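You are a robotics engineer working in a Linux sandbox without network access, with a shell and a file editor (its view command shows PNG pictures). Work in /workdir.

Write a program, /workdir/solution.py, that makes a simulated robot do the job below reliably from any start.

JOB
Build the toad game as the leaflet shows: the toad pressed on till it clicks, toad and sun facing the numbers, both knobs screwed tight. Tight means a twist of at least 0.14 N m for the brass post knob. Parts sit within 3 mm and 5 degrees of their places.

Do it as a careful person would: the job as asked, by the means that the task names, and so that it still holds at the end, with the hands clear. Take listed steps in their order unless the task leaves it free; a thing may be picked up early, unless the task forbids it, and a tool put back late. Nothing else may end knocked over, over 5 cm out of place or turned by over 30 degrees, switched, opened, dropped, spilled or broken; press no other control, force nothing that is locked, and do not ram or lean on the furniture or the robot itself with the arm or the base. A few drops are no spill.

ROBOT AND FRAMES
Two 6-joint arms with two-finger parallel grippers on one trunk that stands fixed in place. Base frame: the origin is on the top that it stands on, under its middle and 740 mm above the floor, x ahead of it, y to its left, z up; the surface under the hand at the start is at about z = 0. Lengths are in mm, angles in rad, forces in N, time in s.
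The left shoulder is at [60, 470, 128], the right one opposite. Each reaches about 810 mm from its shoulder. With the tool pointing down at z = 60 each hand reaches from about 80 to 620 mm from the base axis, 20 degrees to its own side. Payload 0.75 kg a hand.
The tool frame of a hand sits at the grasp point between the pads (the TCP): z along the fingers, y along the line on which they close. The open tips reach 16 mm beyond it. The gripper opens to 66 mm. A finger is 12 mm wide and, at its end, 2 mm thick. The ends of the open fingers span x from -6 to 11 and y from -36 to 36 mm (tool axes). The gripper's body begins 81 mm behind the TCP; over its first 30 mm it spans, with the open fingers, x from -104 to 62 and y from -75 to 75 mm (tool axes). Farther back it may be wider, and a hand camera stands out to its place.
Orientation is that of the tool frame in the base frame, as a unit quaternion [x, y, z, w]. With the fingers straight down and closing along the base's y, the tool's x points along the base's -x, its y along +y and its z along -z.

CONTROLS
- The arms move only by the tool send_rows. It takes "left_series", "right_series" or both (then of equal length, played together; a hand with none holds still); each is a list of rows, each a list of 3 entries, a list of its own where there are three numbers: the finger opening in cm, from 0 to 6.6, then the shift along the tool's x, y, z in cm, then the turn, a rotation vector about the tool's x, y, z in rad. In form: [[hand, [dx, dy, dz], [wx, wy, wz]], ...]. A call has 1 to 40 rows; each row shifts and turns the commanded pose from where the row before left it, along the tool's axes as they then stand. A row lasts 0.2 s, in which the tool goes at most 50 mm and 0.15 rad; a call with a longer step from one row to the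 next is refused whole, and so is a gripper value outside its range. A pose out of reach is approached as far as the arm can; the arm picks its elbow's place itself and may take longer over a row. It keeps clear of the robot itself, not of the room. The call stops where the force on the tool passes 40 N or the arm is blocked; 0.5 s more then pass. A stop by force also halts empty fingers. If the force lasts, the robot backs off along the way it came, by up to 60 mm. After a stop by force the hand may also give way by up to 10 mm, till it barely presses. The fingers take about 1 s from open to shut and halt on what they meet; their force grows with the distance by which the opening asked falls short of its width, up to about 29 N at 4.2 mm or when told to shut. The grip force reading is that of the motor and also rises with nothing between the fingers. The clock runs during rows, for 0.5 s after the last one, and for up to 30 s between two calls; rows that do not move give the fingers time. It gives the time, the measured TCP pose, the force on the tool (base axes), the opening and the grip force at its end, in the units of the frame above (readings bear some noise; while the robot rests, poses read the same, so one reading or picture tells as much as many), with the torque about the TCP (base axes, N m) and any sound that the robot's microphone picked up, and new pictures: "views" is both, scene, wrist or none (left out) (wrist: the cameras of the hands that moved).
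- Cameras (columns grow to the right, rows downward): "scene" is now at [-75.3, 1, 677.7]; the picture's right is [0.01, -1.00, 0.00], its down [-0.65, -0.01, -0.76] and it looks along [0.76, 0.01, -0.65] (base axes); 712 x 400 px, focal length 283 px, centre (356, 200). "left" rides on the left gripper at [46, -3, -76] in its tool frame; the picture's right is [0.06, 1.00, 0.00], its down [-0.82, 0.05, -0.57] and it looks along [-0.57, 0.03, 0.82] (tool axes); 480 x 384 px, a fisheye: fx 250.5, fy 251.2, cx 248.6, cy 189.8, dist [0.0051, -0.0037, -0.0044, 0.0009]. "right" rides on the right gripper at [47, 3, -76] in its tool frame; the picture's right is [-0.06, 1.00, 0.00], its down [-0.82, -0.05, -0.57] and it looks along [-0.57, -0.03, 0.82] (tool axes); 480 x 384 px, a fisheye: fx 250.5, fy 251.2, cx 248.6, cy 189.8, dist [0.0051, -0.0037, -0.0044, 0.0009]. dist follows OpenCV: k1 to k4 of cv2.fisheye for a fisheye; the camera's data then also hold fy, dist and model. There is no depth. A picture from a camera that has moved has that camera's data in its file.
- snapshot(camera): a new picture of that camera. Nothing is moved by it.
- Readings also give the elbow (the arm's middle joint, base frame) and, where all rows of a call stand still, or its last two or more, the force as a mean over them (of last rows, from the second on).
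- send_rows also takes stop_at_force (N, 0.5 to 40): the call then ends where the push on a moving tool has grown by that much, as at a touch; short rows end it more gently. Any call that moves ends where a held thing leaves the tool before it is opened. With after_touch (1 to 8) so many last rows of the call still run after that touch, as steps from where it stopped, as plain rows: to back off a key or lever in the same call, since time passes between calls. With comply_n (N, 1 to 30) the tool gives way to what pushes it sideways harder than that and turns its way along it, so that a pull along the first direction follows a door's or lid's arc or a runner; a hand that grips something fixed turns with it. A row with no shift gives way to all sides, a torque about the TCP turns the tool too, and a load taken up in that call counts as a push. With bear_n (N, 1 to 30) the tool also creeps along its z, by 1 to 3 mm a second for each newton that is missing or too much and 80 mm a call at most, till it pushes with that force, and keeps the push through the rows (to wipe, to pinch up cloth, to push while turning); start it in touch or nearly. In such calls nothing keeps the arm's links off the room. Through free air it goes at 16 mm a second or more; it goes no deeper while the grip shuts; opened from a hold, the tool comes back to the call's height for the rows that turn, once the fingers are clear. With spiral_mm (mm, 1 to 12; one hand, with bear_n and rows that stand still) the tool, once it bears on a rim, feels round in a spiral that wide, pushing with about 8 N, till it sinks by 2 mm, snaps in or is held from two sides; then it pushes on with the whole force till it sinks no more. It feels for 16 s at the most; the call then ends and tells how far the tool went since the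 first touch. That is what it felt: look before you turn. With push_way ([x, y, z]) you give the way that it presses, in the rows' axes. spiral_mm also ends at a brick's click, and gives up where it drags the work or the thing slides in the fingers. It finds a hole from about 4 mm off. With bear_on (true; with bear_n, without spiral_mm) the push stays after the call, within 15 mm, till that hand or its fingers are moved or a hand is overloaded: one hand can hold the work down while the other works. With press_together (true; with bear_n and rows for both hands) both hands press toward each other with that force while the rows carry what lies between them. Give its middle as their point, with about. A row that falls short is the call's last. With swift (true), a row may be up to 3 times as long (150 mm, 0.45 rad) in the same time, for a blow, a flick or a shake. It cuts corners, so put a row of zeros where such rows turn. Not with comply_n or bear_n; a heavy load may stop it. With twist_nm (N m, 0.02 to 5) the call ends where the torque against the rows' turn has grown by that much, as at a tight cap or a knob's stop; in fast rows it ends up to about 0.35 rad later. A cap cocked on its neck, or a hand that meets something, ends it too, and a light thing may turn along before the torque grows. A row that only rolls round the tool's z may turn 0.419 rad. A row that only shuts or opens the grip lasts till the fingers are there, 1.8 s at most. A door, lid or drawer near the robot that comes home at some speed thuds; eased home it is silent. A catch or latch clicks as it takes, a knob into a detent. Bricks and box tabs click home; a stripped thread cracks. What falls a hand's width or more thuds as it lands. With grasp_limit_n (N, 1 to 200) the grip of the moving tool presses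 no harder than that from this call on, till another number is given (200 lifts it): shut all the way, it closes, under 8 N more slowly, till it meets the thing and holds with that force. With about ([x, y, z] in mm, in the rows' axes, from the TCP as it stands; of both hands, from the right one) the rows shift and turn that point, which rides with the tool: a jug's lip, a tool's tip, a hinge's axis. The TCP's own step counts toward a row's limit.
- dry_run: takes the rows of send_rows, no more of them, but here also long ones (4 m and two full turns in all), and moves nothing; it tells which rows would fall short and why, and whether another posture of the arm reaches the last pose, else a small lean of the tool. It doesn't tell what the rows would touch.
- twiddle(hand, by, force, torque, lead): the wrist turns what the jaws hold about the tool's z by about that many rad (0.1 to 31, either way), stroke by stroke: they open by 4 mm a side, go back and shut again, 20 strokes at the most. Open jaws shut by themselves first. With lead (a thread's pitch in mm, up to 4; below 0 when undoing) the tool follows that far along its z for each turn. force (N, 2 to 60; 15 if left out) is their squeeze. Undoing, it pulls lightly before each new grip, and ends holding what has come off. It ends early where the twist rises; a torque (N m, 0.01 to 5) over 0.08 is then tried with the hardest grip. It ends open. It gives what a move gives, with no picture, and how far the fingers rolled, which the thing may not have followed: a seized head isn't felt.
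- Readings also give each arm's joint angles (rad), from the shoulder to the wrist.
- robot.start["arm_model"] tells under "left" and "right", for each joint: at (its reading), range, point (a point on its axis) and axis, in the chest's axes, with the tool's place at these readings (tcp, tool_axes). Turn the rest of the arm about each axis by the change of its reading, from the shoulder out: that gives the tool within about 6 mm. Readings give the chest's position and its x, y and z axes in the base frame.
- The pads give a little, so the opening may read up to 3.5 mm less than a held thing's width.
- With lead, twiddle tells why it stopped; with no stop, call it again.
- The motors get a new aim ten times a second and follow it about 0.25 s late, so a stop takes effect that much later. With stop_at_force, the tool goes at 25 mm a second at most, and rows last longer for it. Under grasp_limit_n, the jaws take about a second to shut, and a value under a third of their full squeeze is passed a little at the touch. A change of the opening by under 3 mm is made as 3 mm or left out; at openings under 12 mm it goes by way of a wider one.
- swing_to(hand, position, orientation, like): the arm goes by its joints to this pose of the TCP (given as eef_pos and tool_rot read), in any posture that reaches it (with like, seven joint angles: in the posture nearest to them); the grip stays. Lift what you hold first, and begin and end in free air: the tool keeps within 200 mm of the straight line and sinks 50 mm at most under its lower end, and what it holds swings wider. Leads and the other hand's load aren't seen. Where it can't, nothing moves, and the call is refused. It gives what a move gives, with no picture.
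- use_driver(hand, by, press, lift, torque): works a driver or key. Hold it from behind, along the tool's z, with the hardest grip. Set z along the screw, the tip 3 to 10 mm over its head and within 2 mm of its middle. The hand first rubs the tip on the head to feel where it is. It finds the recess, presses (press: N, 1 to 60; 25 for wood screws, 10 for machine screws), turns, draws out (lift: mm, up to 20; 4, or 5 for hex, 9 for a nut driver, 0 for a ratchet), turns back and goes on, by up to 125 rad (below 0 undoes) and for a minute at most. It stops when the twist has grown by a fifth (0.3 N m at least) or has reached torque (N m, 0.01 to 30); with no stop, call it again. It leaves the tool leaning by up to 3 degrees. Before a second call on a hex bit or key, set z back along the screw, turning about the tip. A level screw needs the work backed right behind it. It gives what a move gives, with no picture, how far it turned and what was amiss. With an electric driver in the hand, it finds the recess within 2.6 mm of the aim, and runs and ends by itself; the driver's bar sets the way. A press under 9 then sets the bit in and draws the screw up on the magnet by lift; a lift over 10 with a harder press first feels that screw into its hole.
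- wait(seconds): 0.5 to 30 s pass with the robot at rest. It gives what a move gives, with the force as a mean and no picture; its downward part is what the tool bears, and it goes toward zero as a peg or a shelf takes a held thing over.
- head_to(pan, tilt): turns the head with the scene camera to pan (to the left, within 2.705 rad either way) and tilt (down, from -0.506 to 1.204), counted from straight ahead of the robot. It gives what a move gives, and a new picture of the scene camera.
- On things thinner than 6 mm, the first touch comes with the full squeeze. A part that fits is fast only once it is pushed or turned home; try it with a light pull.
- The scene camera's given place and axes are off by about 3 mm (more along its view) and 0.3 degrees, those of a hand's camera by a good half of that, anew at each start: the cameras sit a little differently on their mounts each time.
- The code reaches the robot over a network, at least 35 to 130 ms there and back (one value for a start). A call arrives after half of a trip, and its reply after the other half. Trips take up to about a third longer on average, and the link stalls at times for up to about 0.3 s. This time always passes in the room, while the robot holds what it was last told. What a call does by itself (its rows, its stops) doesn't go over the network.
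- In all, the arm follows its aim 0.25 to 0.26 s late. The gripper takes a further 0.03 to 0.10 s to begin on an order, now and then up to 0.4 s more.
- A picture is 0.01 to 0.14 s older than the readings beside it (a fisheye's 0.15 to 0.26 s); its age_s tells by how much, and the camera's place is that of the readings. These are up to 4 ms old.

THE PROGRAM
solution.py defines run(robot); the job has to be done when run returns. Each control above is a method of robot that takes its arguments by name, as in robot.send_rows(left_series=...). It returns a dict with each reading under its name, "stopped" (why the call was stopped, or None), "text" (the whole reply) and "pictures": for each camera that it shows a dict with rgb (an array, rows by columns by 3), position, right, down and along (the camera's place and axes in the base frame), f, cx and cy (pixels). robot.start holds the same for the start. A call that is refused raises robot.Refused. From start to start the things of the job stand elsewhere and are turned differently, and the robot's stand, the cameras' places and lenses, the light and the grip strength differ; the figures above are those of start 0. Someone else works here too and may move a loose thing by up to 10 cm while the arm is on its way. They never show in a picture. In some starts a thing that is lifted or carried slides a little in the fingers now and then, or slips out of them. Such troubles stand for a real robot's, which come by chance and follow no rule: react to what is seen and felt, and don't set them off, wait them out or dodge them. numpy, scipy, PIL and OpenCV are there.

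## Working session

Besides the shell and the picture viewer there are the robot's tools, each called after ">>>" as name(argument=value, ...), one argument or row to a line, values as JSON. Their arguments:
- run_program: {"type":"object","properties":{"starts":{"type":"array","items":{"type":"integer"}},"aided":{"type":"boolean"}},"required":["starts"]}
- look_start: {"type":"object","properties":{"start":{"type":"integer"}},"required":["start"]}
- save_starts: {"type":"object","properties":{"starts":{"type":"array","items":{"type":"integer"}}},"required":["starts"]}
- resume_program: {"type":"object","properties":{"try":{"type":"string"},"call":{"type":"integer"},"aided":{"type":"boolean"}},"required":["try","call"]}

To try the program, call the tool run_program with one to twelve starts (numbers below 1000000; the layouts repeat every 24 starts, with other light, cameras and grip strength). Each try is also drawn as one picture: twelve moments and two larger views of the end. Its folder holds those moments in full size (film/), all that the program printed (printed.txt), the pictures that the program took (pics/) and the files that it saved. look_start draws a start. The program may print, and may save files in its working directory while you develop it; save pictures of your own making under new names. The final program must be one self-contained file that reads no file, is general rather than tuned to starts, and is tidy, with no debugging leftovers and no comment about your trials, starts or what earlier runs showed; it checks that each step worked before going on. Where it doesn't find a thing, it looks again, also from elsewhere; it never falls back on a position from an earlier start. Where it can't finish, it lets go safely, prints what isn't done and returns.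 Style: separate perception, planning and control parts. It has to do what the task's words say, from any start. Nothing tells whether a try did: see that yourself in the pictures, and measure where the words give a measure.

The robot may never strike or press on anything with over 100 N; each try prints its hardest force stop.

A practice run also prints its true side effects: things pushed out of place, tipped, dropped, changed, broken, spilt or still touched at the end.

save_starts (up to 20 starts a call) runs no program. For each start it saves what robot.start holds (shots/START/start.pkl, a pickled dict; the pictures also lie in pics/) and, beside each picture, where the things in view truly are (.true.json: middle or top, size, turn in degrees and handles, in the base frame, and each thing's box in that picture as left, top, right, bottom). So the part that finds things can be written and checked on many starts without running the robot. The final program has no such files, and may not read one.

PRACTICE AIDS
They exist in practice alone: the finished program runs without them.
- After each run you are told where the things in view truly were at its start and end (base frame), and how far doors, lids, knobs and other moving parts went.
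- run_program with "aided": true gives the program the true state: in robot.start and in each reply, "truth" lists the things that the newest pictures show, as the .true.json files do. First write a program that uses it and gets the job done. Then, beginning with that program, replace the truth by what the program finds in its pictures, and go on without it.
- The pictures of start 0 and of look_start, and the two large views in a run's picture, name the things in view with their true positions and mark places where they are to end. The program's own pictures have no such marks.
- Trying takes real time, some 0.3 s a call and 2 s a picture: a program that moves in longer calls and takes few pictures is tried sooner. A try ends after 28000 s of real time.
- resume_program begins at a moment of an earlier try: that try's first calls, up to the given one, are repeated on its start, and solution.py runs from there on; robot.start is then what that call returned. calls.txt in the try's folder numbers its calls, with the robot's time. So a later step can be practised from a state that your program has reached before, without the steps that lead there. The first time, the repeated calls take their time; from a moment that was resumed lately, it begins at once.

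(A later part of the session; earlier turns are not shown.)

```bash
cd /workdir; sed -n 420,500p src/i_skills.py; cat src/j_job.py; cat src/d_scene.py
```

```text
    @staticmethod
    def thread(knob, spot, height):
        """Takes a knob as standing on its stud, at a height."""
        knob.pass_to(spot.base, THREADED)
        knob.put(spot.T @ shift(z=height))

    def start_knob(self, knob, spot):
        """Gives a knob, which is held on its stud, a first turn about the stud, and opens the hand."""
        arm = knob.carrier.arm
        angles = np.linspace(0, min(self.planner.roll_room(arm, knob, self.KNOB_GAPE)[1], 1.6), 12)
        axis = inv(arm.T) @ spot.T
        self.station.play({arm: arm.commanded @ axis @ turn(EZ, -angles[1:]) @ inv(axis)}, twist_nm=0.12)
        arm.load = None
        self.thread(knob, spot, self.THREAD_Z)
        self.station.relax(arm)
        self.station.set_fingers([arm], self.KNOB_GAPE)

    def tighten(self, arm):
        """Turns on in small steps; returns whether the twist rose to that of a tight knob, and stayed there."""
        self.station.relax(arm)
        readings = 0
        for _ in range(10):
            self.station.roll(arm, 0.03, 0.03)
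            readings = readings + 1 if arm.twist > self.TIGHT_NM else 0
            if readings == 2:
                return True
        return False

    def stroke(self, arm, knob, spot, gently):
        """Turns the open hand back, grips a knob anew and turns it on; returns whether it became tight."""
        station = self.station
        station.roll(arm, -self.planner.roll_room(arm, knob, self.KNOB_GAPE)[0], 0.41)
        views = [station.look(arm)]
        self.scene.refine(views, COARSE_FIT)
        if self.scene.evidence(views, knob)[0] < 0.4:
            self.scene.forget(knob)
            raise Trouble("the knob is not on its stud")
        height, down = spot.misses(knob)[0, 2], turn(EY, math.pi)
        station.settle(arm, knob.T @ flat(0, 0, yaw_of(inv(knob.T) @ arm.T @ down), self.KNOB_GRIP_Z) @ down, tolerance=1.2, tries=2)
        station.set_fingers([arm], 0)
        if not 20 < arm.opening < 30:
            raise Trouble("the knob was not gripped")
        station.relax(arm)
        if height > self.THREAD_Z - 0.5:
            station.play({arm: [arm.commanded @ shift(z=3)]})
        room = self.planner.roll_room(arm, knob, self.KNOB_GAPE)[1] - 0.3
        stopped = station.roll(arm, *((0.4, 0.04) if gently else (room, 0.3 if height > 3 else 0.15)), twist_nm=0.12)
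        tight = bool(stopped) and self.tighten(arm)
        station.relax(arm)
        station.set_fingers([arm], self.KNOB_GAPE)
        return tight and height < 2.8

    def screw(self, knob, spot):
        """Screws a knob that stands on its stud down, till it has proved tight in two grips running."""
        arm = self.arms[int(spot.T[1, 3] < self.scene.one("cabinet").T[1, 3])]
        self.park(self.planner.other(arm))
        if norm(apply(inv(knob.T), arm.T[:3, 3]) - self.KNOB_GRIP_Z * EZ) > 15:
            tools = combos(knob.T, shift(z=self.KNOB_GRIP_Z + BACK_OFF), turns(EZ, 30), turn(EY, math.pi))
            tool = tools[np.nanargmin(np.abs(arm.linkage.joints(tools)[:, 5]))]
            self.station.set_fingers([arm], self.KNOB_GAPE)
            self.travel(arm, arm.posture_for(tool))
            self.scene.refine([self.station.look(arm)], COARSE_FIT)
            self.glide_to(arm, tool @ shift(z=BACK_OFF - 6))
        tight = False
        for _ in range(14):
            was_tight, tight = tight, self.stroke(arm, knob, spot, gently=tight)
            if was_tight and tight:
                knob.pin(spot)
                return self.let_go(arm)
        raise Trouble("the knob did not become tight")
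# =============================================================================
# THE JOB
# =============================================================================
class Job:
    """The leaflet's steps in their order, each tried again when something goes wrong."""
    ATTEMPTS = 8

    def __init__(self, station, planner):
        self.scene, self.station, self.planner = station.scene, station, planner
        self.scout, self.hauler, self.fitter, self.fastener = (skills(station, planner) for skills in (Scout, Hauler, Fitter, Fastener))
        self.parts, self.site, self.unfastened = [], None, None
        self.open_places = {step.kind: list(step.places) for step in STEPS}

    def persist(self, action, *arguments):
        """Tries an action till it works; after each trouble the hands are taken clear first."""
        for attempt in range(self.ATTEMPTS):
            try:
                for arm in sorted(self.station.arms, key=lambda arm: arm.load is not None) if attempt else ():
                    self.fitter.withdraw(arm)
                return action(*arguments)
            except Trouble as trouble:
                print(f"Trouble: {trouble}.")
        raise Trouble("there were too many troubles with one step")

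    def survey(self):
        self.parts = self.scout.survey()
        self.site = self.planner.work_site()

    def set_cabinet(self):
        self.scout.check_table()
        self.hauler.place_cabinet(self.site)

    def choose(self, step):
        """The part and the place of a step that are easiest to bring together now."""
        def cost(pair):
            spot = Spot(base, base.T @ pair[1])
            return 0.0 if spot.seats(pair[0]) else Router(self.planner, pair[0], spot.T, step.lips[0]).cost()

        loose = [part for part in self.parts if part.kind == step.kind and not part.link.pinned]
        for part in loose:
            if part not in self.scene.things:
                self.scout.find_again(part)
        base = self.scene.one(step.base)
        pairs = list(itertools.product([part for part in loose if part.held] or loose, self.open_places[step.kind]))
        return min(pairs, key=cost) if len(pairs) > 1 else pairs[0]

    def put_in(self, step):
        """Puts one more part of a step into its place, unless it has dropped in there, and lets go of it."""
        distance, angle = gap_between(self.scene.one("cabinet").T, self.site)
        if (distance > 25 or angle > 10 * DEG) and self.open_places["sun board"] and not any(arm.load for arm in self.station.arms):
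            self.hauler.place_cabinet(self.site)
        part, place = self.choose(step)
        base, self.station.sounds = self.scene.one(step.base), ""
        spot = Spot(base, base.T @ place)
        if part.held or not spot.seats(part):
            spot = self.fitter.fetch(part, step, place)
            self.fitter.insert(part, spot, step.lips)
            if step.kind == "knob":
                self.fastener.start_knob(part, spot)
            else:
                self.fitter.let_go(part.carrier.arm, spot)
        if step.kind == "knob":
            self.fastener.thread(part, spot, spot.misses(part)[0, 2])
        else:
            self.fitter.check_seat(part, spot)
        self.unfastened = part, spot, place

    def build_in(self, step):
        """Builds in one more part of a step; a part that is in its place already only has to be made fast."""
        self.scout.check_table()
        if self.unfastened is None or self.unfastened[0] not in self.scene.things:
            self.unfastened = None
            self.put_in(step)
        part, spot, place = self.unfastened
        if step.kind == "toad":
            self.fastener.press_toad(part)
        elif step.kind == "knob":
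            self.fastener.screw(part, spot)
        self.open_places[step.kind] = [other for other in self.open_places[step.kind] if other is not place]
        self.unfastened = None

    def ferry(self, knob):
        """Takes a knob over the bare deck to the left arm's side, for later the boards stand in the way."""
        self.scout.check_table()
        if knob not in self.scene.things:
            self.scout.find_again(knob)
        self.fitter.fetch(knob, STEPS[-1], STEPS[-1].places[0], bearer=self.station.arms[0])
        self.fitter.rest(knob, self.planner.free_spot(knob.carrier.arm))

    def take_step(self, step):
        if step.kind == "toad":
            knobs, shoulder = [part for part in self.parts if part.kind == "knob"], self.station.arms[1].linkage.shoulder
            self.persist(self.ferry, max(knobs, key=lambda knob: norm(knob.middle - shoulder)))
        while self.open_places[step.kind]:
            self.persist(self.build_in, step)

    def build(self):
        self.persist(self.survey)
        self.persist(self.set_cabinet)
        for step in STEPS:
            self.take_step(step)

    def clear_hands(self):
        """Sets down what is held, and takes both arms aside."""
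        for arm in self.station.arms:
            self.fitter.withdraw(arm)
            if arm.load is not None:
                self.fitter.rest(arm.load, self.planner.free_spot(arm))
        for arm in self.station.arms:
            self.fitter.park(arm)


def run(robot):
    station = Station(robot, Scene())
    job = Job(station, Planner(station.scene, station.arms))
    for action in (job.build, functools.partial(job.persist, job.clear_hands)):
        try:
            action()
        except Trouble as trouble:
            print(f"Stopped: {trouble}.")
    undone = [f"{len(places)} x {kind}" for kind, places in job.open_places.items() if places]
    print("Not done: " + ", ".join(undone) + "." if undone else "The toad game is built.")
# How far a fit may move a thing: mm along and degrees about its own axes.
FLAT = ((30, 30, 0.02), (0.01, 0.01, 15))
SETTLED = ((2.5, 2.5, 0.02), (0.01, 0.01, 1.5))
SEATED = ((0.5, 0.5, 0.15), (0.15, 0.15, 0.25))
THREADED = ((0.15, 0.15, 1.5), 0.02)
RESTING, LEANING, FAST = (4.0, 5.0), (2.5, 2.0), (0.02, 0.02)
FURNITURE = ("cabinet", "board tray", "deck tray")
SMALL = ("toad", "wheel", "bridge", "knob")
# Ranges of x and y: the table, and where each small thing is looked for first.
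TABLE = np.array([(120.0, 760.0), (-600.0, 600.0)])
HAUNTS = {"bridge": ((500, 740), (130, 520)), **dict.fromkeys(("toad", "wheel", "knob"), ((420, 720), (-550, -110)))}


@functools.cache
def lies_of(kind, fallen):
    """The poses in which a thing may lie on a spot: upright, or in any way."""
    shape = SHAPES[kind]
    stances = turns(EX, 15, -90, 90) if kind in RACKS else np.eye(4) if kind == "deck" else shape.stances()
    stances = stances if fallen or kind == "bridge" else np.eye(4)
    yaws = np.eye(4) if kind == "knob" and not fallen else turns(EZ, 10 if kind in SMALL else 5)
    return combos(slide(EZ, (0, DECK_REST_Z - TRAY_Z) if kind == "deck" else 0), shape.laid(combos(yaws, stances)))


class Grip:
    """What carries a held thing: the pads of a hand, between which it may slide and turn a little; a board only in their plane."""

    def __init__(self, arm):
        self.arm, self.link, self.width = arm, Link(shift(*PAD)), arm.opening
        self.play = ((2.5, 0.5, 2.5), (1.2, 4.0, 1.2))

    def square_up(self, thing):
        """Lays a board that is pinched by its faces flat against the pads."""
        T = shift(*-PAD) @ thing.in_hand
        if thing.kind in RACKS and abs(T[1, 1]) > 0.9:
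            T = pose(rotation(np.cross(T[:3, 1] * np.sign(T[1, 1]), EY))) @ T
            self.link.set(shift(*PAD))
            thing.link.set(moved(T, -T[1, 3] * EY))
            self.play = ((2.5, 0.8, 2.5), (0.3, 4.0, 0.3))

    def renew(self):
        """From now on the thing may sit otherwise in the fingers than earlier views show it."""
        self.link = copy.copy(self.link)

    @property
    def chain(self):
        return self.arm.chain + [self.link]

    @property
    def free(self):
        return {self.link: self.play, **self.arm.free}


class Thing:
    """A thing of the job; its link leads from what carries it: the base, another thing or a grip."""

    def __init__(self, kind, T=np.eye(4), carrier=None):
        self.kind, self.shape = kind, SHAPES[kind]
        self.link, self.carrier, self.looseness, self.failed_grasps = Link(T), carrier, SETTLED, []

    @property
    def chain(self):
        return ([] if self.carrier is None else self.carrier.chain) + [self.link]

    @property
    def T(self):
        return chain_pose(self.chain)

    @property
    def middle(self):
        return apply(self.T, self.shape.centre)

    @property
    def free(self):
        return {self.link: self.looseness, **({} if self.carrier is None else self.carrier.free)}

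    @property
    def held(self):
        return isinstance(self.carrier, Grip)

    @property
    def in_hand(self):
        """The pose of a held thing in the tool's frame."""
        return self.carrier.link.T @ self.link.T

    def as_now(self):
        """The thing as a picture shows it: if it is held, a twin that stays behind when the arm moves on."""
        if not self.held:
            return self
        twin = copy.copy(self)
        twin.carrier = copy.copy(self.carrier)
        twin.carrier.arm = copy.copy(self.carrier.arm)
        return twin

    def put(self, T):
        self.link.set(inv(chain_pose(self.chain[:-1])) @ T)

    def pass_to(self, carrier, looseness):
        T, self.carrier, self.looseness = self.T, carrier, looseness
        self.put(T)

    def pin(self, spot):
        """Takes the thing as built in on a spot."""
        self.carrier, self.looseness = spot.base, SEATED
        self.put(spot.T)
        self.link.pinned = True


class Spot:
    """A pose for a thing, which goes along with the thing that it is on."""

    def __init__(self, base, T):
        self.base, self.place = base, T if base is None else inv(base.T) @ T

    @property
    def T(self):
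        return self.place if self.base is None else self.base.T @ self.place

    def tool(self, thing, height, aside=np.zeros(3)):
        """The tool's pose that has a held thing at a height over this pose."""
        return self.T @ shift(*aside + height * EZ) @ inv(thing.in_hand)

    def misses(self, thing):
        """Where a thing's marks are, counted from where they should be."""
        marks = thing.shape.marks
        return min((apply(inv(self.T) @ thing.T @ S, marks) - marks for S in thing.shape.symmetries), key=norm)

    def seats(self, thing):
        """Whether a thing sits here; a knob does so as soon as it stands on its stud."""
        return bool(np.all(np.abs(self.misses(thing)) < ((6, 6, 12) if thing.kind == "knob" else (3.5, 3.5, 3))))


def grid_poses(xs, ys, step):
    return combos(slide(EX, span(*xs, step)), slide(EY, span(*ys, step)))


class Scene:
    """What is known of the things on the table."""

    def __init__(self):
        self.things = []

    def all(self, *kinds):
        return [thing for thing in self.things if thing.kind in kinds]

    def one(self, kind):
        return self.all(kind)[0]

    def forget(self, thing):
        """Takes a thing as lost; its pose stays that at which it was last."""
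        thing.pass_to(None, RESTING)
        self.things = [other for other in self.things if other is not thing]

    def balance(self, view):
        """Takes the colour of the bare table as the picture's white, if enough of it shows."""
        points = grid_poses((100, 690), (-560, 560), 16)[:, :3, 3] + 0.5 * EZ
        colours = lookup(view.picture.rgb, view.pixels(points[view.in_sight(points)])).astype(float) + 2
        red, blue = np.log(colours[:, 0] / colours[:, 1]), np.log(colours[:, 2] / colours[:, 1])
        colours = colours[(np.abs(red - 0.11) < 0.14) & (np.abs(blue + 0.22) < 0.14) & (colours[:, 1] > 80)]
        if len(colours) >= 25:
            view.picture.white = np.median(colours / colours[:, 1:2], axis=0) * np.percentile(colours[:, 1], 60)

    @staticmethod
    def evidence(views, thing):
        """How well the views bear out a thing's pose: the shares of its edges and of its colours."""
        matches = [EdgeMatch(view, thing) for view in views]
        for match in matches:
            match.seek(2)
        shares, areas = np.transpose([view.colour_share(thing) for view in views])
        plain = thing.kind in ("leaflet", "board tray", "deck tray")
        return support(matches), 1.0 if plain else shares @ areas / (areas.sum() + 5)

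    def locate(self, thing, views, poses, looseness=FLAT, keep=4, least_shown=0.0, **options):
        """Puts a thing at the best of many poses (base frame) at which enough of it shows; returns the evidence for it."""
        for view in views:
            view.items = view.others(thing) + [thing.as_now()]
        trials = []
        for T in best_poses(views, thing, poses, keep, **options):
            thing.put(T)
            fit([(view, thing) for view in views], {thing.link: looseness}, COARSE_FIT[1:])
            thing.link.accept(looseness)
            shown = not least_shown or any(view.share_shown(thing) > least_shown for view in views)
            trials.append((self.evidence(views, thing) if shown else (0, 0), thing.link.home))
        evidence, T = max(trials, key=lambda trial: trial[0][0] + 0.6 * trial[0][1])
        thing.link.set(T)
        return evidence

    def find_in_hand(self, thing, views):
        """Finds a thing that may have slid or turned in the fingers: a little, by much, or also out of their plane."""
        start = thing.link.T
        trials = [(self.evidence(views, thing)[0] + 0.08, start)]
        for mm, deg, step, twist in ((12, 30, 3, 0), (30, 90, 3, 0), (9, 30, 6, 42))[:2 + (thing.kind in SMALL)]:
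            spins = turns(EZ, 7 * deg / 30, -deg, deg) if thing.kind == "toad" and not twist else np.eye(4)
            slides = combos(slide(EX, span(-mm, mm, 3)), slide(EZ, span(-mm, mm, 3)), turns(EY, step, -deg, deg),
                            turns(EX, 7, -twist, twist), turns(EZ, 14, -twist, twist))
            edges, _ = self.locate(thing, views, combos(chain_pose(thing.carrier.chain), slides, start, spins), (1.5, 2.0))
            trials.append((edges, thing.link.T))
            if max(trial[0] for trial in trials) > 0.66:
                break
        best = max(trials, key=lambda trial: trial[0])[1]
        thing.link.set(best)
        if best is not start:
            thing.carrier.square_up(thing)

    def find_near(self, thing, view):
        """Finds a large thing again that may have been moved: a little, or else by much; returns whether it was found."""
        start = thing.T
        for mm, deg, step in ((30, 15, 6), (130, 70, 8)):
            if self.locate(thing, [view], combos(start, grid_poses((-mm, mm), (-mm, mm), step), turns(EZ, step / 2, -deg, deg)))[0] > 0.55:
                return True
        thing.put(start)
        return False

    def ground(self, points):
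        """The height of the flat surface that lies on top at each point, and the thing that it belongs to."""
        heights, owners = np.zeros(len(points)), np.full(len(points), None)
        for thing in self.all(*FURNITURE, "deck"):
            local, slab = apply(inv(thing.T), points), thing.shape.solids[0].corners
            top = thing.T[2, 3] + slab[:, 2].max()
            over = np.all(np.abs(local[:, :2]) < slab[:, :2].max(0), axis=1) & (heights < top) & (not thing.held)
            heights[over], owners[over] = top, thing
        return heights, owners

    def spots(self, xs, ys, step):
        """Points of the ground within a rectangle on which nothing known stands, and the leaflet does not lie."""
        points = grid_poses(xs, ys, step)[:, :3, 3]
        points[:, 2] = self.ground(points)[0]
        for thing in self.things:
            height, room = (0, 18) if thing.kind == "leaflet" else (9, 2)
            points = points[thing.shape.depth(apply(inv(thing.T), points + height * EZ)) > room]
        return points

    def perches(self, thing):
        """Poses off the ground in which a lost thing may be: about where it was last, or in or on its places."""
        step, centre = next(step for step in STEPS if step.kind == thing.kind), thing.shape.centre
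        seeds = np.vstack([thing.T[None], combos(self.one(step.base).T, step.places, slide(EZ, span(0, step.lips[0], 4)))])
        return combos(grid_poses((-12, 12), (-12, 12), 6), seeds, shift(*centre), turns(EX, 8, -24, 24), turns(EY, 6, -18, 18),
                      turns(EZ, 6, -12, 12), shift(*-centre))

    def search(self, thing, views, spots, fallen):
        """Looks for a thing at many spots, in each way that it may lie; if it is found, it joins the scene."""
        colour = collections.Counter(thing.shape.skin_colour).most_common(1)[0][0]
        middles, hints, last = spots + min(thing.shape.centre[2], 12) * EZ, np.zeros(len(spots)), thing.T
        for view in views:
            near = cv2.dilate(view.picture.colour_map(colour), np.ones((25, 25) if thing.kind == "bridge" else (7, 7), np.uint8))
            hints += lookup(near, view.pixels(middles)) * view.in_sight(middles)
        lies = lies_of(thing.kind, fallen)
        spots = spots[np.argsort(-hints)[:min(np.sum(hints > 0.4), 600000 // len(lies))]]
        searches = [(combos([pose(position=spot) for spot in spots], lies), dict(keep=20, cell=60))][:len(spots)]
        trials = []
        for poses, options in searches + ([(self.perches(thing), dict(keep=8))] if fallen else []):
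            edges, colours = self.locate(thing, views, poses, RESTING, least_shown=0.45, **options)
            trials += [(edges + 0.6 * colours, thing.T)] if edges > 0.62 and colours > 0.45 else []
        thing.put(max(trials, key=lambda trial: trial[0])[1] if trials else last)
        if trials:
            self.set_down(thing)
            self.things.append(thing)
        for view in views:
            view.items = view.others(thing) + ([thing] if trials else [])
        return bool(trials)

    def set_down(self, thing):
        """Lets a thing rest on what lies under it: quite flat, if it nearly is."""
        heights, owners = self.ground(thing.middle[None])
        level = tilt_of(thing.T) < 3 * DEG and abs(thing.T[2, 3] - heights[0]) < 2.5
        if level:
            thing.put(flat(*thing.T[:2, 3], yaw_of(thing.T), heights[0]))
        thing.pass_to(owners[0], SETTLED if level else LEANING)

    def find_large_things(self, view):
        """Finds the cabinet, the deck, the trays and the leaflet in a view of the whole table."""
        def find(kind, *factors):
            thing = Thing(kind)
            edges, colours = self.locate(thing, [view], combos(*factors), keep=6)
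            if edges < 0.55 or colours < 0.35:
                raise Trouble(f"the {kind} was not found")
            self.things.append(thing)
            return thing

        self.things = []
        find("cabinet", grid_poses((380, 640), (-160, 160), 9), turns(EZ, 5))
        deck = find("deck", grid_poses((360, 600), (-450, -150), 8), turns(EZ, 5), shift(z=DECK_REST_Z))
        tray = find("deck tray", deck.T, grid_poses((-12, 12), (-68, -32), 4), turns(EZ, 2, -6, 6), shift(z=-DECK_REST_Z))
        deck.pass_to(tray, SETTLED)
        find("leaflet", grid_poses((130, 260), (-220, 220), 7), turns(EZ, 3, 60, 120))
        tray = find("full board tray", grid_poses((420, 600), (180, 440), 7), turns(EZ, 4, 40, 140))
        tray.kind, tray.shape = "board tray", SHAPES["board tray"]
        boards = [Thing(kind, shift(0, y, TRAY_Z), tray) for kind, ys in RACKS.items() for y in ys]
        self.things += boards
        view.items += boards

    @staticmethod
    def orient(view, landmark, link, reach_deg):
        """Turns a link of the view's camera, which may be off by some degrees, till a landmark fits."""
        camera, start, trials = view.T, link.T, []
        pan, roll = span(-reach_deg, reach_deg, 0.6) * DEG, span(-reach_deg, reach_deg, 1.5) * DEG
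        poses = combos(camera, turn(EX, pan), turn(EY, pan), turn(EZ, roll), inv(camera) @ landmark.T)
        before = chain_pose(view.chain[:view.chain.index(link)])
        for T in best_poses([view], landmark, poses, keep=4, blur=2.2):
            link.T = inv(before) @ landmark.T @ inv(T) @ before @ start
            trials.append((support(fit([(view, landmark)], {link: (15, reach_deg)}, COARSE_FIT)), link.T))
            link.T = start
        quality, link.T = max(trials, key=lambda trial: trial[0])
        return quality

    def sightings(self, views, reach=520):
        """The pairs of a view and a thing that lies near enough before its camera."""
        pairs = []
        for view in views:
            for thing in (item for item in view.items if isinstance(item, Thing) and item.kind != "leaflet"):
                local = apply(inv(view.T), thing.middle)
                near = view.picture.lens is None or norm(local) < min(reach, 12 * thing.shape.radius)
                if near and local[2] > -thing.shape.radius:
                    pairs.append((view, thing))
        return pairs

    def refine(self, views, spreads=FINE_FIT, loose=()):
        """Fits the cameras and the things in sight to the views; `loose` frees more links, or frees them more."""
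        sightings, free = self.sightings(views), {}
        for owner in [*views, *(thing for _, thing in sightings)]:
            free.update(owner.free)
        matches = fit(sightings, {**free, **dict(loose)}, spreads)
        for _, thing in sightings:
            for link, looseness in thing.free.items():
                link.accept(looseness)
        return matches
```

```bash
cd /workdir; cat src/g_routes.py; cat src/b_models.py
```

```text
Grasp = collections.namedtuple("Grasp", "pose width gape cost")
Hold = collections.namedtuple("Hold", "arm grasp cost")
Route = collections.namedtuple("Route", "cost hold way target taker", defaults=[None])


def pinches(places, yaws_deg, tilts_deg):
    """Tool poses that pinch from above at places: the line of closing is y turned by a yaw, and the hand leans about it."""
    return combos(places, turn(EZ, np.multiply(yaws_deg, DEG)), turn(EY, math.pi + np.multiply(tilts_deg, DEG)), shift(*-PAD))


def board_pinches(shape):
    """Pinches on a board's faces, along its upper and lower edge, and across it for when it lies flat."""
    yaws = (0, 180)[:3 - len(shape.symmetries)]
    reach = shape.high[0] - 17
    for x in np.linspace(-reach, reach, 9):
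        top = 200 - shape.hit(np.array([x, 0, 200.0]), -EZ[None])[0]
        yield pinches(shift(x, 0, top - 12), yaws, span(-75, 75, 15)), 6.0, 20.0, abs(x) / 80
        yield pinches(shift(x, 0, 12), yaws, span(90, 270, 30)), 6.0, 20.0, abs(x) / 80 + 1
        if top < 56 and abs(x) < 1 or top < 41:
            for face in SIGNS:
                lying = shift(x, 4.5 * face, top / 2) @ turn(EX, -face * math.pi / 2)
                yield pinches(lying, yaws, (0, 20, -20)), top, 16.0, abs(x) / 40 + 2


def part_pinches(kind):
    """Families of pinches on a thing: poses, width, spare opening, cost."""
    if kind == "deck":
        for z, cost in ((17.2, 0), (19, 1.5)):
            yield pinches(shift(0, 30, z), (0, 180), span(-30, 30, 7.5)), 14.0, 18.0, cost
    elif kind == "toad":
        for z, cost in ((11.5, 0), (14, 0.3)):
            for skew in (0, 12, -12, 24, -24):
                yield pinches(shift(z=z), (90 + skew, 270 + skew), span(-40, 40, 10)), 45.2, 20.0, cost + abs(skew) / 8
    elif kind == "wheel":
        for z, roll, cost in ((11, 0, 0), (13, 0, 0.5), (15, 0, 1.5), (14, 12, 2.5), (14, -12, 2.5)):
            yield pinches(shift(z=z) @ turn(EX, roll * DEG), 0, span(-40, 40, 10)), 21.6, 18.0, cost
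        yield pinches(shift(z=WHEEL_HUB_Z) @ turn(EX, math.pi / 4) @ shift(z=11), (0, 180), span(-20, 20, 10)), 2.8, 13.0, 2
    elif kind == "knob":
        for z, spare, cost in ((9.5, 16, 0), (11.5, 16, 0.5), (13.5, 9, 3), (15, 9, 6)):
            yield pinches(shift(z=z), 0, span(-50, 50, 10)) @ shift(PAD[0]), 25.4, spare, cost
        yield pinches(shift(z=5), 0, span(60, 300, 30)), 25.4, 16.0, 2
        yield pinches(shift(z=9.3) @ turn(EX, math.pi / 2), (0, 180), (0, 30, -30)), 18.7, 16.0, 3
    elif kind == "bridge":
        yield pinches(shift(z=33), 0, span(-50, 50, 10)), 11.8, 18.0, 0
        for roll in (15, -15, 28, -28, 40, -40):
            yield pinches(shift(z=33) @ turn(EX, roll * DEG), 0, span(-30, 30, 15)), 12.0, 18.0, (roll / 15) ** 2
        for side, back in itertools.product(SIGNS, (2.5, 5.5)):
            foot = shift(26 * side, 0, 6.4)
            yield combos(foot, turns(EY, 20), pinches(shift(z=back), 0, 0)), 14.7, 16.0, 1.5 + back / 5
            yield combos(foot, turns(EZ, 45, -45, 45), turns(EX, 15, -150, 150), pinches(shift(z=back), 90, 0)), 14.7, 14.0, 1.5 + back / 5
    else:
        yield from board_pinches(SHAPES[kind])


@functools.cache
def grasps_of(kind):
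    """The ways to take a thing, but for its symmetries, in which the open hand gets to it untouched."""
    grasps, shape = [], SHAPES[kind]
    for poses, width, spare, cost in part_pinches(kind):
        gape = min(width + spare, OPEN)
        balls = np.vstack([BODY_BALLS, finger_balls(width + (8 if kind == "toad" else 3))])
        for T in poses:
            if min(np.min(shape.depth(apply(T @ shift(z=-back), balls[:, :3])) - balls[:, 3]) for back in (0, 10, 20)) > -0.5:
                grasps.append(Grasp(T, width, gape, cost))
    return grasps


def strain(postures):
    """How awkward postures are: near the joints' ends, or stretched out."""
    room = np.minimum(postures - JOINT_LOW, JOINT_HIGH - postures)
    return np.sum(np.exp(-room / 0.12), axis=-1) + 3 * np.exp(-room[..., 2] / 0.25)


def awkwardness(kind, grasp):
    """How ill a grasp suits the fitting of an upright thing."""
    lever, lean = norm(apply(grasp.pose, PAD)[:2]), math.acos(np.clip(-grasp.pose[2, 2], -1, 1))
    if kind == "knob":
        return 0.0 if lean < 7 * DEG and norm(apply(grasp.pose, PAD * EZ)[:2]) < 3 else math.inf
    return lever / 12 * (kind != "deck") + (lean / (25 * DEG)) ** 2


def hindrance(kind, grasp):
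    """How ill a grasp suits a further leg; it is worst if a small thing cannot be set down with it."""
    tips = finger_balls(grasp.gape)
    grounded = np.min(apply(grasp.pose, tips[:, :3])[:, 2] - tips[:, 3]) < 0.6 or grasp.pose[2, 2] > -0.4
    return 4 * (1 + grasp.pose[2, 2]) + 12 * (grounded and kind in SMALL)


class Router:
    """Finds the cheapest way of a thing to its goal: in one hand, by way of a resting place, or from hand to hand."""
    REST_COST, HANDOVER_COST, DETOUR_COST = 7.0, 7.0, 14.0

    def __init__(self, planner, thing, goal, depth):
        self.planner, self.thing, self.goal, self.depth = planner, thing, goal, depth
        self.arms, self.obstacles = planner.arms, planner.obstacles(without=[thing])
        self.grasps = list(grasps_of(thing.kind))
        if thing.held:
            width = thing.carrier.width
            self.grasps.append(Grasp(inv(thing.in_hand), width, min(width + 14, OPEN), 0.0))
        self.poses = np.array([grasp.pose for grasp in self.grasps])
        self.symmetries = np.array(thing.shape.symmetries)
        self.takes = np.array([grasp.cost for grasp in self.grasps], float)
        for failed in thing.failed_grasps:
            unlike = np.linalg.norm((self.symmetries[:, None] @ self.poses - failed) * (20, 20, 20, 1), axis=(2, 3)).min(0)
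            self.takes += 5 * np.exp(-(unlike / 8) ** 2)
        self.retakes = np.where(np.arange(len(self.grasps)) < len(grasps_of(thing.kind)), self.takes, np.inf)

    def holds(self, T, rise, checked=True):
        """For the thing at a pose, by arm and grasp: what it costs to be there, and which symmetry does best."""
        tools = combos(T, self.symmetries, self.poses)
        gapes = np.tile([grasp.gape for grasp in self.grasps], len(self.symmetries))
        margins = np.tile(np.where(self.retakes < np.inf, 1.0, -GRAZE), len(self.symmetries))
        costs = np.full((2, len(tools)), np.inf)
        down = np.flatnonzero(tools[:, 2, 2] < -0.4)
        stages = np.array([tools[down], tools[down] @ shift(z=-BACK_OFF), moved(tools[down], rise * EZ)])
        for arm, cost in zip(self.arms, costs):
            postures = arm.linkage.joints(stages)
            sound = np.abs(postures - postures[0]).max(axis=(0, 2)) < 0.8
            cost[down[sound]] = strain(postures[:, sound]).max(0) + 2 * (1 + tools[down[sound], 2, 2])
            for gape in set(gapes[down[sound]]) if checked else ():
                figure, mine = Figure(arm.linkage, gape), sound & (gapes[down] == gape)
                gaps = self.obstacles.gaps(figure.centres(postures[0, mine]), figure.radii)
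                tips = figure.radii < 2.6
                gap = np.minimum(gaps[:, tips].min(1) + 0.5, gaps[:, ~tips].min(1))
                free = gap > margins[down[mine]]
                gap[free] = np.minimum(gap[free], self.obstacles.clearance(figure, postures[1, mine][free]) - 2)
                cost[down[mine]] += np.where(gap > margins[down[mine]], 5 * np.exp(-gap.clip(0) / 2.5), np.inf)
        costs = costs.reshape(2, len(self.symmetries), -1)
        return costs.min(1), costs.argmin(1)

    def hold(self, a, g, symmetry=0, cost=0.0):
        grasp = self.grasps[g]
        return Hold(self.arms[a], grasp._replace(pose=self.symmetries[symmetry] @ grasp.pose), cost)

    def rests(self):
        """Upright poses on flat ground with room all round."""
        shape, xs, ys, cell, poses = self.thing.shape, (290, 660), (-400, 400), 2.5, []
        if self.thing.kind not in SMALL:
            return []
        grid = grid_poses(xs, ys, cell)[:, :3, 3]
        grid[:, 2] = self.planner.scene.ground(grid)[0]
        heights = self.obstacles.floor(grid).reshape(len(span(*xs, cell)), -1)
        level = (ndimage.morphological_gradient(heights, 2) < 1) & (np.abs(heights - grid[:, 2].reshape(heights.shape)) < 1)
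        distances = cell * ndimage.distance_transform_edt(np.pad(level, 1))[1:-1, 1:-1]
        for yaw in np.eye(4)[None] if self.thing.kind == "knob" else turns(EZ, 45, 0, 359 / min(len(shape.symmetries), 2)):
            outline = np.unique(np.round(apply(yaw, shape_balls(shape)[:, :3])[:, :2] / cell).astype(int), axis=0)
            room = np.min([np.roll(distances, -offset, (0, 1)) for offset in outline], axis=0).ravel()
            spots = grid[room > 4][np.argsort((np.abs(grid[:, 1]) + grid[:, 0] - 4 * np.minimum(room, 14))[room > 4])]
            while len(spots):
                poses.append(moved(yaw, spots[0]))
                spots = spots[np.linalg.norm(spots - spots[0], axis=1) > 10 + 0.12 * abs(spots[0, 1]) + 24 * (spots[0, 2] < 30)]
        return poses

    def by_rest(self, starts, ends):
        """By arm and grasp: the cost of going on by way of a resting place, and that place."""
        def onward(T, checked):
            costs, symmetries = self.holds(T, LIFT, checked)
            return costs + self.REST_COST + np.min(costs + self.retakes + ends), symmetries

        best, places = np.full(ends.shape, np.inf), np.zeros((*ends.shape, 4, 4))
        hopes = [(np.min(starts + onward(T, False)[0]), T) for T in self.rests()]
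        for hope, T in sorted(hopes, key=lambda pair: pair[0])[:60]:
            if hope >= np.min(starts + best):
                break
            costs, symmetries = onward(T, True)
            better = costs < best
            best[better], places[better] = costs[better], T @ self.symmetries[symmetries[better]]
        return best, places

    def apart(self, giver, taker):
        """Whether two hands can hold the thing together, and each can back off."""
        def balls(grasp):
            hand = np.vstack([BODY_BALLS, finger_balls(grasp.gape), finger_balls(grasp.width)])
            return apply(grasp.pose, hand[:, :3]), hand[:, 3], grasp.pose[:3, 2]

        (a, radii, way_a), (b, _, way_b) = balls(giver), balls(taker)
        needed = (radii + np.minimum(radii, 7))[:, None] + radii + np.minimum(radii, 7)
        return all(np.all(cdist(a - back_a * way_a, b - back_b * way_b) > needed) for back_a, back_b in ((0, 0), (25, 0), (0, 25)))

    def meeting(self, giver, taker):
        """The cost and the pose at which the thing best passes from one hold to the other."""
        spins = np.array([pose(R) for R in Rotation.random(500, random_state=0).as_matrix()])
        spots = [shift(x, y, z) for x in (390, 470) for y in (-90, 0, 90) for z in (200, 270)]
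        poses = combos(spots, np.vstack([turns(EZ, 10), spins]), shift(*-self.thing.shape.centre))
        costs, postures, figures = np.zeros(len(poses)), [], []
        for hold in (giver, taker):
            tools = poses @ hold.grasp.pose
            q = hold.arm.linkage.joints(np.array([tools, tools @ shift(z=-BACK_OFF)]))
            sound = np.abs(q[0] - q[1]).max(1) < 0.6
            costs += np.where(sound, strain(q).max(0) + 1.5 * (1 + tools[:, 2, 2]) + 0.4 * np.abs(q[0, :, 3]), np.inf)
            postures.append(q)
            figures.append(Figure(hold.arm.linkage, hold.grasp.gape, self.thing.shape, inv(hold.grasp.pose)))
        costs += poses[:, 2, 3] / 200
        for k in np.argsort(costs)[:40]:
            if costs[k] < np.inf and all(self.obstacles.clearance(figure, q[:, k]).min() > 25 for figure, q in zip(figures, postures)):
                a, b = (figure.centres(q[0, k])[:len(UPPER_BALLS) + len(FOREARM_BALLS)] for figure, q in zip(figures, postures))
                if cdist(a, b).min() > 110:
                    return costs[k] / 2, poses[k]
        return np.inf, None

    def by_handover(self, starts, symmetries, ends):
        pairs = [(starts[a, i] + ends[1 - a, j], a, i, j) for a in (0, 1)
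                 for i in np.flatnonzero(starts[a] < np.inf) for j in np.flatnonzero(ends[1 - a] < np.inf)]
        best, tried = Route(np.inf, None, None, None), 0
        for cost, a, i, j in sorted(pairs)[:6000]:
            if cost + self.HANDOVER_COST + 2 > best.cost or tried > 30:
                break
            giver = self.hold(a, i, symmetries[a, i])
            for taker in (self.hold(1 - a, j, k) for k in range(0, len(self.symmetries), len(self.symmetries) // 9 + 1)):
                if self.apart(giver.grasp, taker.grasp):
                    tried += 1
                    extra, T = self.meeting(giver, taker)
                    if cost + self.HANDOVER_COST + extra < best.cost:
                        best = Route(cost + self.HANDOVER_COST + extra, giver, "hand over", T, taker)
        return best

    def route(self, last_way=None):
        """The hold to begin with and what to do with it next: fit the thing, rest it or hand it over."""
        thing = self.thing
        if thing.held:
            starts, symmetries = np.full((2, len(self.grasps)), np.inf), np.zeros((2, len(self.grasps)), int)
            starts[self.arms.index(thing.carrier.arm), -1] = 0
        else:
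            starts, symmetries = self.holds(thing.T, LIFT)
            starts += self.takes
        ends, turned = self.holds(self.goal, self.depth + 15)
        ends += [awkwardness(thing.kind, grasp) for grasp in self.grasps]

        def cheapest(way, costs, targets):
            a, g = np.unravel_index(np.argmin(starts + costs), costs.shape)
            return Route(starts[a, g] + costs[a, g], self.hold(a, g, symmetries[a, g]), way, targets[a, g])

        routes = [cheapest("fit", ends, self.goal @ self.symmetries[turned])]
        if routes[0].cost > starts.min() + ends.min() + self.REST_COST:
            onward = self.DETOUR_COST + np.array([hindrance(thing.kind, grasp) for grasp in self.grasps])
            detours = np.minimum(ends, onward + np.minimum(ends.min(1, keepdims=True), self.DETOUR_COST))
            routes.append(cheapest("rest", *self.by_rest(starts, detours)))
            again = np.minimum(ends, detours + 2 * self.DETOUR_COST * (last_way == "hand over"))
            routes.append(self.by_handover(starts, symmetries, again + self.retakes))
        best = min(routes, key=lambda route: route.cost)
        if best.cost == np.inf:
            raise Trouble(f"there is no way to bring the {thing.kind} to its place")
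        return best

    def cost(self):
        try:
            return self.route().cost
        except Trouble:
            return math.inf
# =============================================================================
# MODELS: each thing stands on z = 0 of its own frame; the game's front is -y
# =============================================================================
SIGNS = (1, -1)
HALF_TURN = turn(EZ, math.pi)
FLOOR_Z, LEDGE_Z, WALL_Z, POST_Z, STUD_Z = 10.0, 58.0, 66.0, 106.0, 117.0
TRAY_Z, RIM_Z, DECK_REST_Z, WHEEL_HUB_Z = 5.0, 12.0, 23.0, 10.8
POSTS = [np.array([122.0 * a, 98.0 * b]) for a in SIGNS for b in SIGNS]
RACKS = {"sun board": (122,), "side board": (76, 30), "divider": (-16, -62)}


def cabinet_shape():
    def wood(xs, ys, zs, side=1):
        return box(np.multiply(xs, side), ys, zs, "wood")

    solids = [wood((-100, 100), (-78, 78), (0, FLOOR_Z)), wood((-134, 134), (86.2, 110), (0, WALL_Z)),
              wood((-110.2, 110.2), (78, 86.2), (0, LEDGE_Z)), wood((-110.2, 110.2), (-110, -78), (0, 30)),
              wood((-110.2, 110.2), (-110, -86.2), (LEDGE_Z, WALL_Z))]
    upper = (WALL_Z, POST_Z)
    for side in SIGNS:
        solids += [wood(*ranges, side) for ranges in (
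            ((110.2, 134), (-110, 86.2), (0, WALL_Z)), ((100, 110.2), (-86.2, 78), (0, LEDGE_Z)),
            ((110.2, 118.5), (86.2, 95.6), upper), ((125.5, 134), (86.2, 94), upper),
            ((117, 134), (94, 110), upper), ((110.2, 117), (102.6, 110), upper),
            ((110.2, 118.5), (-94, -86.2), upper), ((125.5, 134), (-94, -86.2), upper), ((110.2, 134), (-110, -94), upper))]
        for rib in ((26, 30.6), (39.6, 44)):
            solids += [wood(rib, (68.4, 78), (FLOOR_Z, 50), side), wood(rib, (-78, -68.4), (FLOOR_Z, 30), side)]
        solids.append(lathe([(2.8, POST_Z), (2.8, STUD_Z - 1.5), (1.8, STUD_Z - 0.5)], "brass", shift(124.6 * side, 101), sides=12))
    return Shape(solids, 2.5)


def deck_shape():
    peg = [(a * half, 30 + b * half, z) for a in SIGNS for b in SIGNS for half, z in ((7, 8), (7, 18.2), (5.7, 19.8))]
    solids = [box((-109, 109), (-85, 85), (0, 8), "green"), Solid(peg, "brass")]
    for side in SIGNS:
        solids += [lathe([(2.9, 8), (2.9, 15.8), (1.9, 17)], "brass", shift(x * side, -45), sides=12) for x in (44, 96)]
        xs = (21.5 * side, 25.5 * side)
        solids.append(box(xs, (-54, -36), (8, 23.2), "brass"))
        prong = ((3.1, 23.2), (9, 23.2), (9, 33.8), (5.9, 33.8), (3.1, 28.5))
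        solids += [Solid([(x, y * half - 45, z) for x in xs for y, z in prong], "brass") for half in SIGNS]
    holes = [(70 * a, 45 * b, 15.8, 0, 8) for a in SIGNS for b in SIGNS] + [(0, -45, 17.7, 0, 8)]
    return Shape(solids, 2.0, holes)


def board_shape(length, heights, colour, dome=None, prints=()):
    """A board as it shows, which is a little less than its size, for its edges are rounded."""
    solids, height = [box((-length / 2, length / 2), (-3, 3), heights, colour), *prints], heights[1]
    for angles in np.linspace(0, math.pi / 2, 13)[np.add.outer((0, 4, 8), range(5))] if dome else ():
        outline = [(side * dome[0] * math.cos(a), height + dome[1] * math.sin(a)) for a in angles for side in SIGNS]
        solids.append(prism(outline, (-3, 3), colour))
    return Shape(solids, 2.0, symmetries=() if prints else [HALF_TURN])


def toad_shape():
    def lump(radii, centre, pitch_deg=0, colour="brass"):
        return ellipsoid(radii, colour, shift(*centre) @ turn(EX, pitch_deg * DEG))

    solids = [lathe([(22.6, 0), (22.6, 15.7)], "brass", sides=32), lump((17.4, 21.6, 13.6), (0, 3.1, 28.9), -34),
              lump((15.6, 12.7, 5.8), (0, -15, 47.2), -29), lump((14.4, 9.1, 4.8), (0, -19.8, 33.9), 19),
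              lump((12, 8.9, 4.9), (0, -17, 41.4), colour="dark")]
    for side in SIGNS:
        solids += [lump((5.9, 12.2, 6.4), (16.9 * side, 7, 19.9)), lump((4.5, 4.5, 10.4), (11.7 * side, -12.8, 22)),
                   lump((4.3, 3.9, 4.2), (9.7 * side, -10.7, 52.2))]
    return Shape(solids, 2.0)


def wheel_shape():
    hub = shift(z=WHEEL_HUB_Z)
    solids = [lathe([(2.2, -31), (2.2, 31)], "chrome", hub @ turn(EY, math.pi / 2), sides=12)]
    solids += [box((-18.9, 18.9), (-13.9, 13.9), (-1.4, 1.4), "yellow", place=hub @ turn(EX, side * math.pi / 4)) for side in SIGNS]
    rolls = combos(hub, turns(EX, 90), inv(hub), turns(EZ, 180))
    return Shape(solids, 1.5, symmetries=rolls[1:], marks=[(24 * side, 0, WHEEL_HUB_Z) for side in SIGNS])


def bridge_shape():
    solids = [lathe([(7.35, 0), (7.35, 12.8)], "chrome", shift(26 * side), sides=16) for side in SIGNS]
    angles = np.linspace(0, math.pi, 17)
    for a, b in zip(angles, angles[1:]):
        outline = [((27.6 + k) * math.cos(t), 12.1 + (22.9 + k) * math.sin(t)) for t in (a, b) for k in (-1.6, 1.6)]
        solids.append(prism(outline, (-5.9, 5.9), "chrome"))
    return Shape(solids, 1.5, symmetries=[HALF_TURN])


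def knob_shape():
    dome = [(12.6 * math.cos(a), 12.1 + 6.6 * math.sin(a)) for a in np.linspace(0, 1.35, 5)]
    solids = [lathe([(12.9, 2.5), (12.9, 12.1)], "brass"), lathe(dome, "brass"), lathe([(9.4, 0), (9.4, 2.5)], "brass")]
    return Shape(solids, 1.5, symmetries=turns(EZ, 15)[1:], marks=[(0, 0, 0), (0, 0, 9)])


def tray_shape(extras):
    def outline(inset):
        return [(a * 116 + (14 - inset) * math.cos(t), b * 136 + (14 - inset) * math.sin(t))
                for k, (a, b) in enumerate(((1, 1), (-1, 1), (-1, -1), (1, -1))) for t in (k + np.linspace(0, 1, 3)) * math.pi / 2]

    outer, inner = outline(0), outline(3)
    solids = [Solid([(x, y, z) for x, y in inner for z in (0, TRAY_Z)], "grey", edges=False)]
    for k in range(len(outer)):
        solids.append(Solid([(*rim[j], z) for rim in (outer, inner) for j in (k - 1, k) for z in (0, RIM_Z)], "grey"))
    return Shape(solids + extras, 4.0)


def leaflet_shape():
    panel = shift(0, -92, 2) @ turn(EX, -29.6 * DEG)
    solids = [box((-210, 210), (-96, 96), (0, 1.5), "paper"), box((-210, 210), (-1, 1), (0, 302), "paper", place=panel)]
    for side in SIGNS:
        strut = [(126 * side + t, y, z) for t in SIGNS for y, z in ((-88, 1.5), (84, 1.5), (28, 208))]
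        solids.append(Solid(apply(inv(panel), strut), "paper", panel))
    return Shape(solids, 6.0)


def finger_solids(opening):
    """Both fingers in the tool frame."""
    def inner(z):
        return 0.089 * (16 - z)

    ends = ((-1.6, 16, 1.85), (8.3, 16, 1.85), (22.8, -56, 26.5), (-26, -56, 16))
    blade = [(x, inner(z) + t, z) for x, z, thickness in ends for t in (0, thickness)]
    lobe = [(17.5 + x, inner(z - 51) + t, z - 51) for x, z in ring(9.3, 12) for t in (0, 18)]
    root = [(x, y, z) for x in (-19, 18) for z in (-80, -58) for y in (inner(z), 25)]
    return [Solid(np.add(corners, (0, opening / 2, 0)) * (1, side, 1), "dark", edges=corners is blade)
            for corners in (blade, lobe, root) for side in SIGNS]


@functools.cache
def hand_shape(opening):
    body = [((-22, 28), (-72, 72), (-112, -80)), ((-30, 24), (-30, 30), (-225, -112)), ((-104, -30), (-23, 23), (-148, -104))]
    return Shape(finger_solids(opening) + [box(*ranges, "dark", edges=False) for ranges in body], 3.0)


SUN = lathe([(18.5, 3), (18.5, 3.05)], "yellow", shift(z=57.5) @ turn(EX, math.pi / 2))
LUGS = [box((54 * a, 66 * a), (y + 3.6 * b, y + 9.6 * b), (TRAY_Z, 19), "pale")
        for ys in RACKS.values() for y in ys for a in SIGNS for b in SIGNS]
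BARS = [box((30 * side, 40 * side), (-25, 125), (TRAY_Z, DECK_REST_Z), "pale") for side in SIGNS]
SHAPES = {
    "cabinet": cabinet_shape(), "deck": deck_shape(), "toad": toad_shape(), "wheel": wheel_shape(),
    "bridge": bridge_shape(), "knob": knob_shape(), "leaflet": leaflet_shape(),
    "divider": board_shape(153.6, (0.6, 46), "pale"), "side board": board_shape(185, (1.5, 39.2), "red", (50, 14)),
    "sun board": board_shape(232, (0.7, 39.6), "cream", (72, 66), [SUN]),
    "board tray": tray_shape(LUGS), "deck tray": tray_shape(BARS),
}
SHAPES["full board tray"] = tray_shape([Solid(solid.corners, solid.colour, shift(0, y, TRAY_Z)) for kind, ys in RACKS.items()
                                        for y in ys for solid in SHAPES[kind].solids if solid is not SUN])

# The leaflet's steps in their order: the part, what it goes on, its places there, and the heights over them at which it may catch.
Step = collections.namedtuple("Step", "kind base places lips")
STEPS = [
    Step("divider", "cabinet", [flat(35 * side, 0, math.pi / 2, FLOOR_Z) for side in SIGNS], (48, 40, 20)),
    Step("deck", "cabinet", [shift(z=LEDGE_Z)], (48, 8)),
    Step("toad", "deck", [shift(0, 30, 8)], (12,)),
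    Step("wheel", "deck", [shift(0, -45, 14.8)], (19,)),
    Step("bridge", "deck", [shift(70 * side, -45, 8) for side in SIGNS], (9,)),
    Step("sun board", "cabinet", [shift(0, 99.1, WALL_Z)], (40,)),
    Step("side board", "cabinet", [flat(122 * side, 0, math.pi / 2, WALL_Z) for side in SIGNS], (40,)),
    Step("knob", "cabinet", [shift(124.6 * side, 101, POST_Z) for side in SIGNS], (12,)),
]

UPPER_ARM_SHAPE = Shape([box((-24, 24), (-24, 24), (0, 300), "dark", edges=False), box((-30, 90), (-42, 42), (265, 335), "dark", edges=False)], 30)
FOREARM_SHAPE = Shape([box((-half, half), (-half, half), zs, "dark", edges=False) for half, zs in ((38, (0, 80)), (24, (80, 190)), (38, (190, 330)))], 30)
OPEN, PAD = 66.0, np.array([3.0, 0.0, 8.0])
UPPER_ARM, FOREARM, HAND = (60.0, 0.0, 300.0), 300.0, 199.7
JOINT_AXES = (EZ, EY, EY, EZ, EY, EZ)
JOINT_LOW = np.array([-2.9, -1.7, 0.6, -2.9, 0.2, -2.92])
JOINT_HIGH = np.array([2.9, 1.15, 2.95, 2.9, 2.1, 2.92])
JOINT_WEIGHT = np.array([550.0, 500.0, 400.0, 200.0, 220.0, 110.0])


class Linkage:
    """The kinematics of one arm; all methods take stacks of joint vectors or poses too."""

    def __init__(self, shoulder):
        self.shoulder = np.asarray(shoulder, float)
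        mirror = -np.sign(shoulder[1])
        self.signs = np.array([mirror, 1, 1, mirror, 1, mirror])
        self.lengths = [pose(position=p) for p in (shoulder, 0 * EZ, UPPER_ARM, FOREARM * EZ, 0 * EZ, 0 * EZ)]

    def frames(self, q):
        T, frames = np.eye(4), []
        for k, axis in enumerate(JOINT_AXES):
            T = T @ self.lengths[k] @ turn(axis, self.signs[k] * q[..., k])
            frames.append(T)
        return frames + [T @ shift(z=HAND)]

    def tool(self, q):
        return self.frames(q)[-1]

    @staticmethod
    def outreach(q):
        """How far the wrist stands out from the shoulder's upright axis."""
        return UPPER_ARM[0] * np.cos(q[..., 1]) + UPPER_ARM[2] * np.sin(q[..., 1]) + FOREARM * np.sin(q[..., 1] + q[..., 2])

    def joints(self, T, limited=True):
        """The elbow-up joint angles for tool poses; nan where there are none."""
        R = T[..., :3, :3]
        wrist = T[..., :3, 3] - HAND * R[..., 2] - self.shoulder
        upper, knee = norm(UPPER_ARM), math.atan2(UPPER_ARM[0], UPPER_ARM[2])
        cosine = (np.sum(wrist ** 2, axis=-1) - upper ** 2 - FOREARM ** 2) / (2 * upper * FOREARM)
        bend = np.arccos(np.clip(cosine, -1, 1))
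        heading = np.arctan2(wrist[..., 1], wrist[..., 0])
        lean = (np.arctan2(np.hypot(wrist[..., 0], wrist[..., 1]), wrist[..., 2])
                - np.arctan2(FOREARM * np.sin(bend), upper + FOREARM * np.cos(bend)))
        M = (turn(EY, -lean - bend) @ turn(EZ, -heading))[..., :3, :3] @ R
        q = self.signs * np.stack([heading, lean - knee, bend + knee, np.arctan2(M[..., 1, 2], M[..., 0, 2]),
                                   np.arccos(np.clip(M[..., 2, 2], -1, 1)), np.arctan2(M[..., 2, 1], -M[..., 2, 0])], axis=-1)
        if limited:
            q[np.any((q < JOINT_LOW) | (q > JOINT_HIGH), axis=-1)] = np.nan
        return q
```

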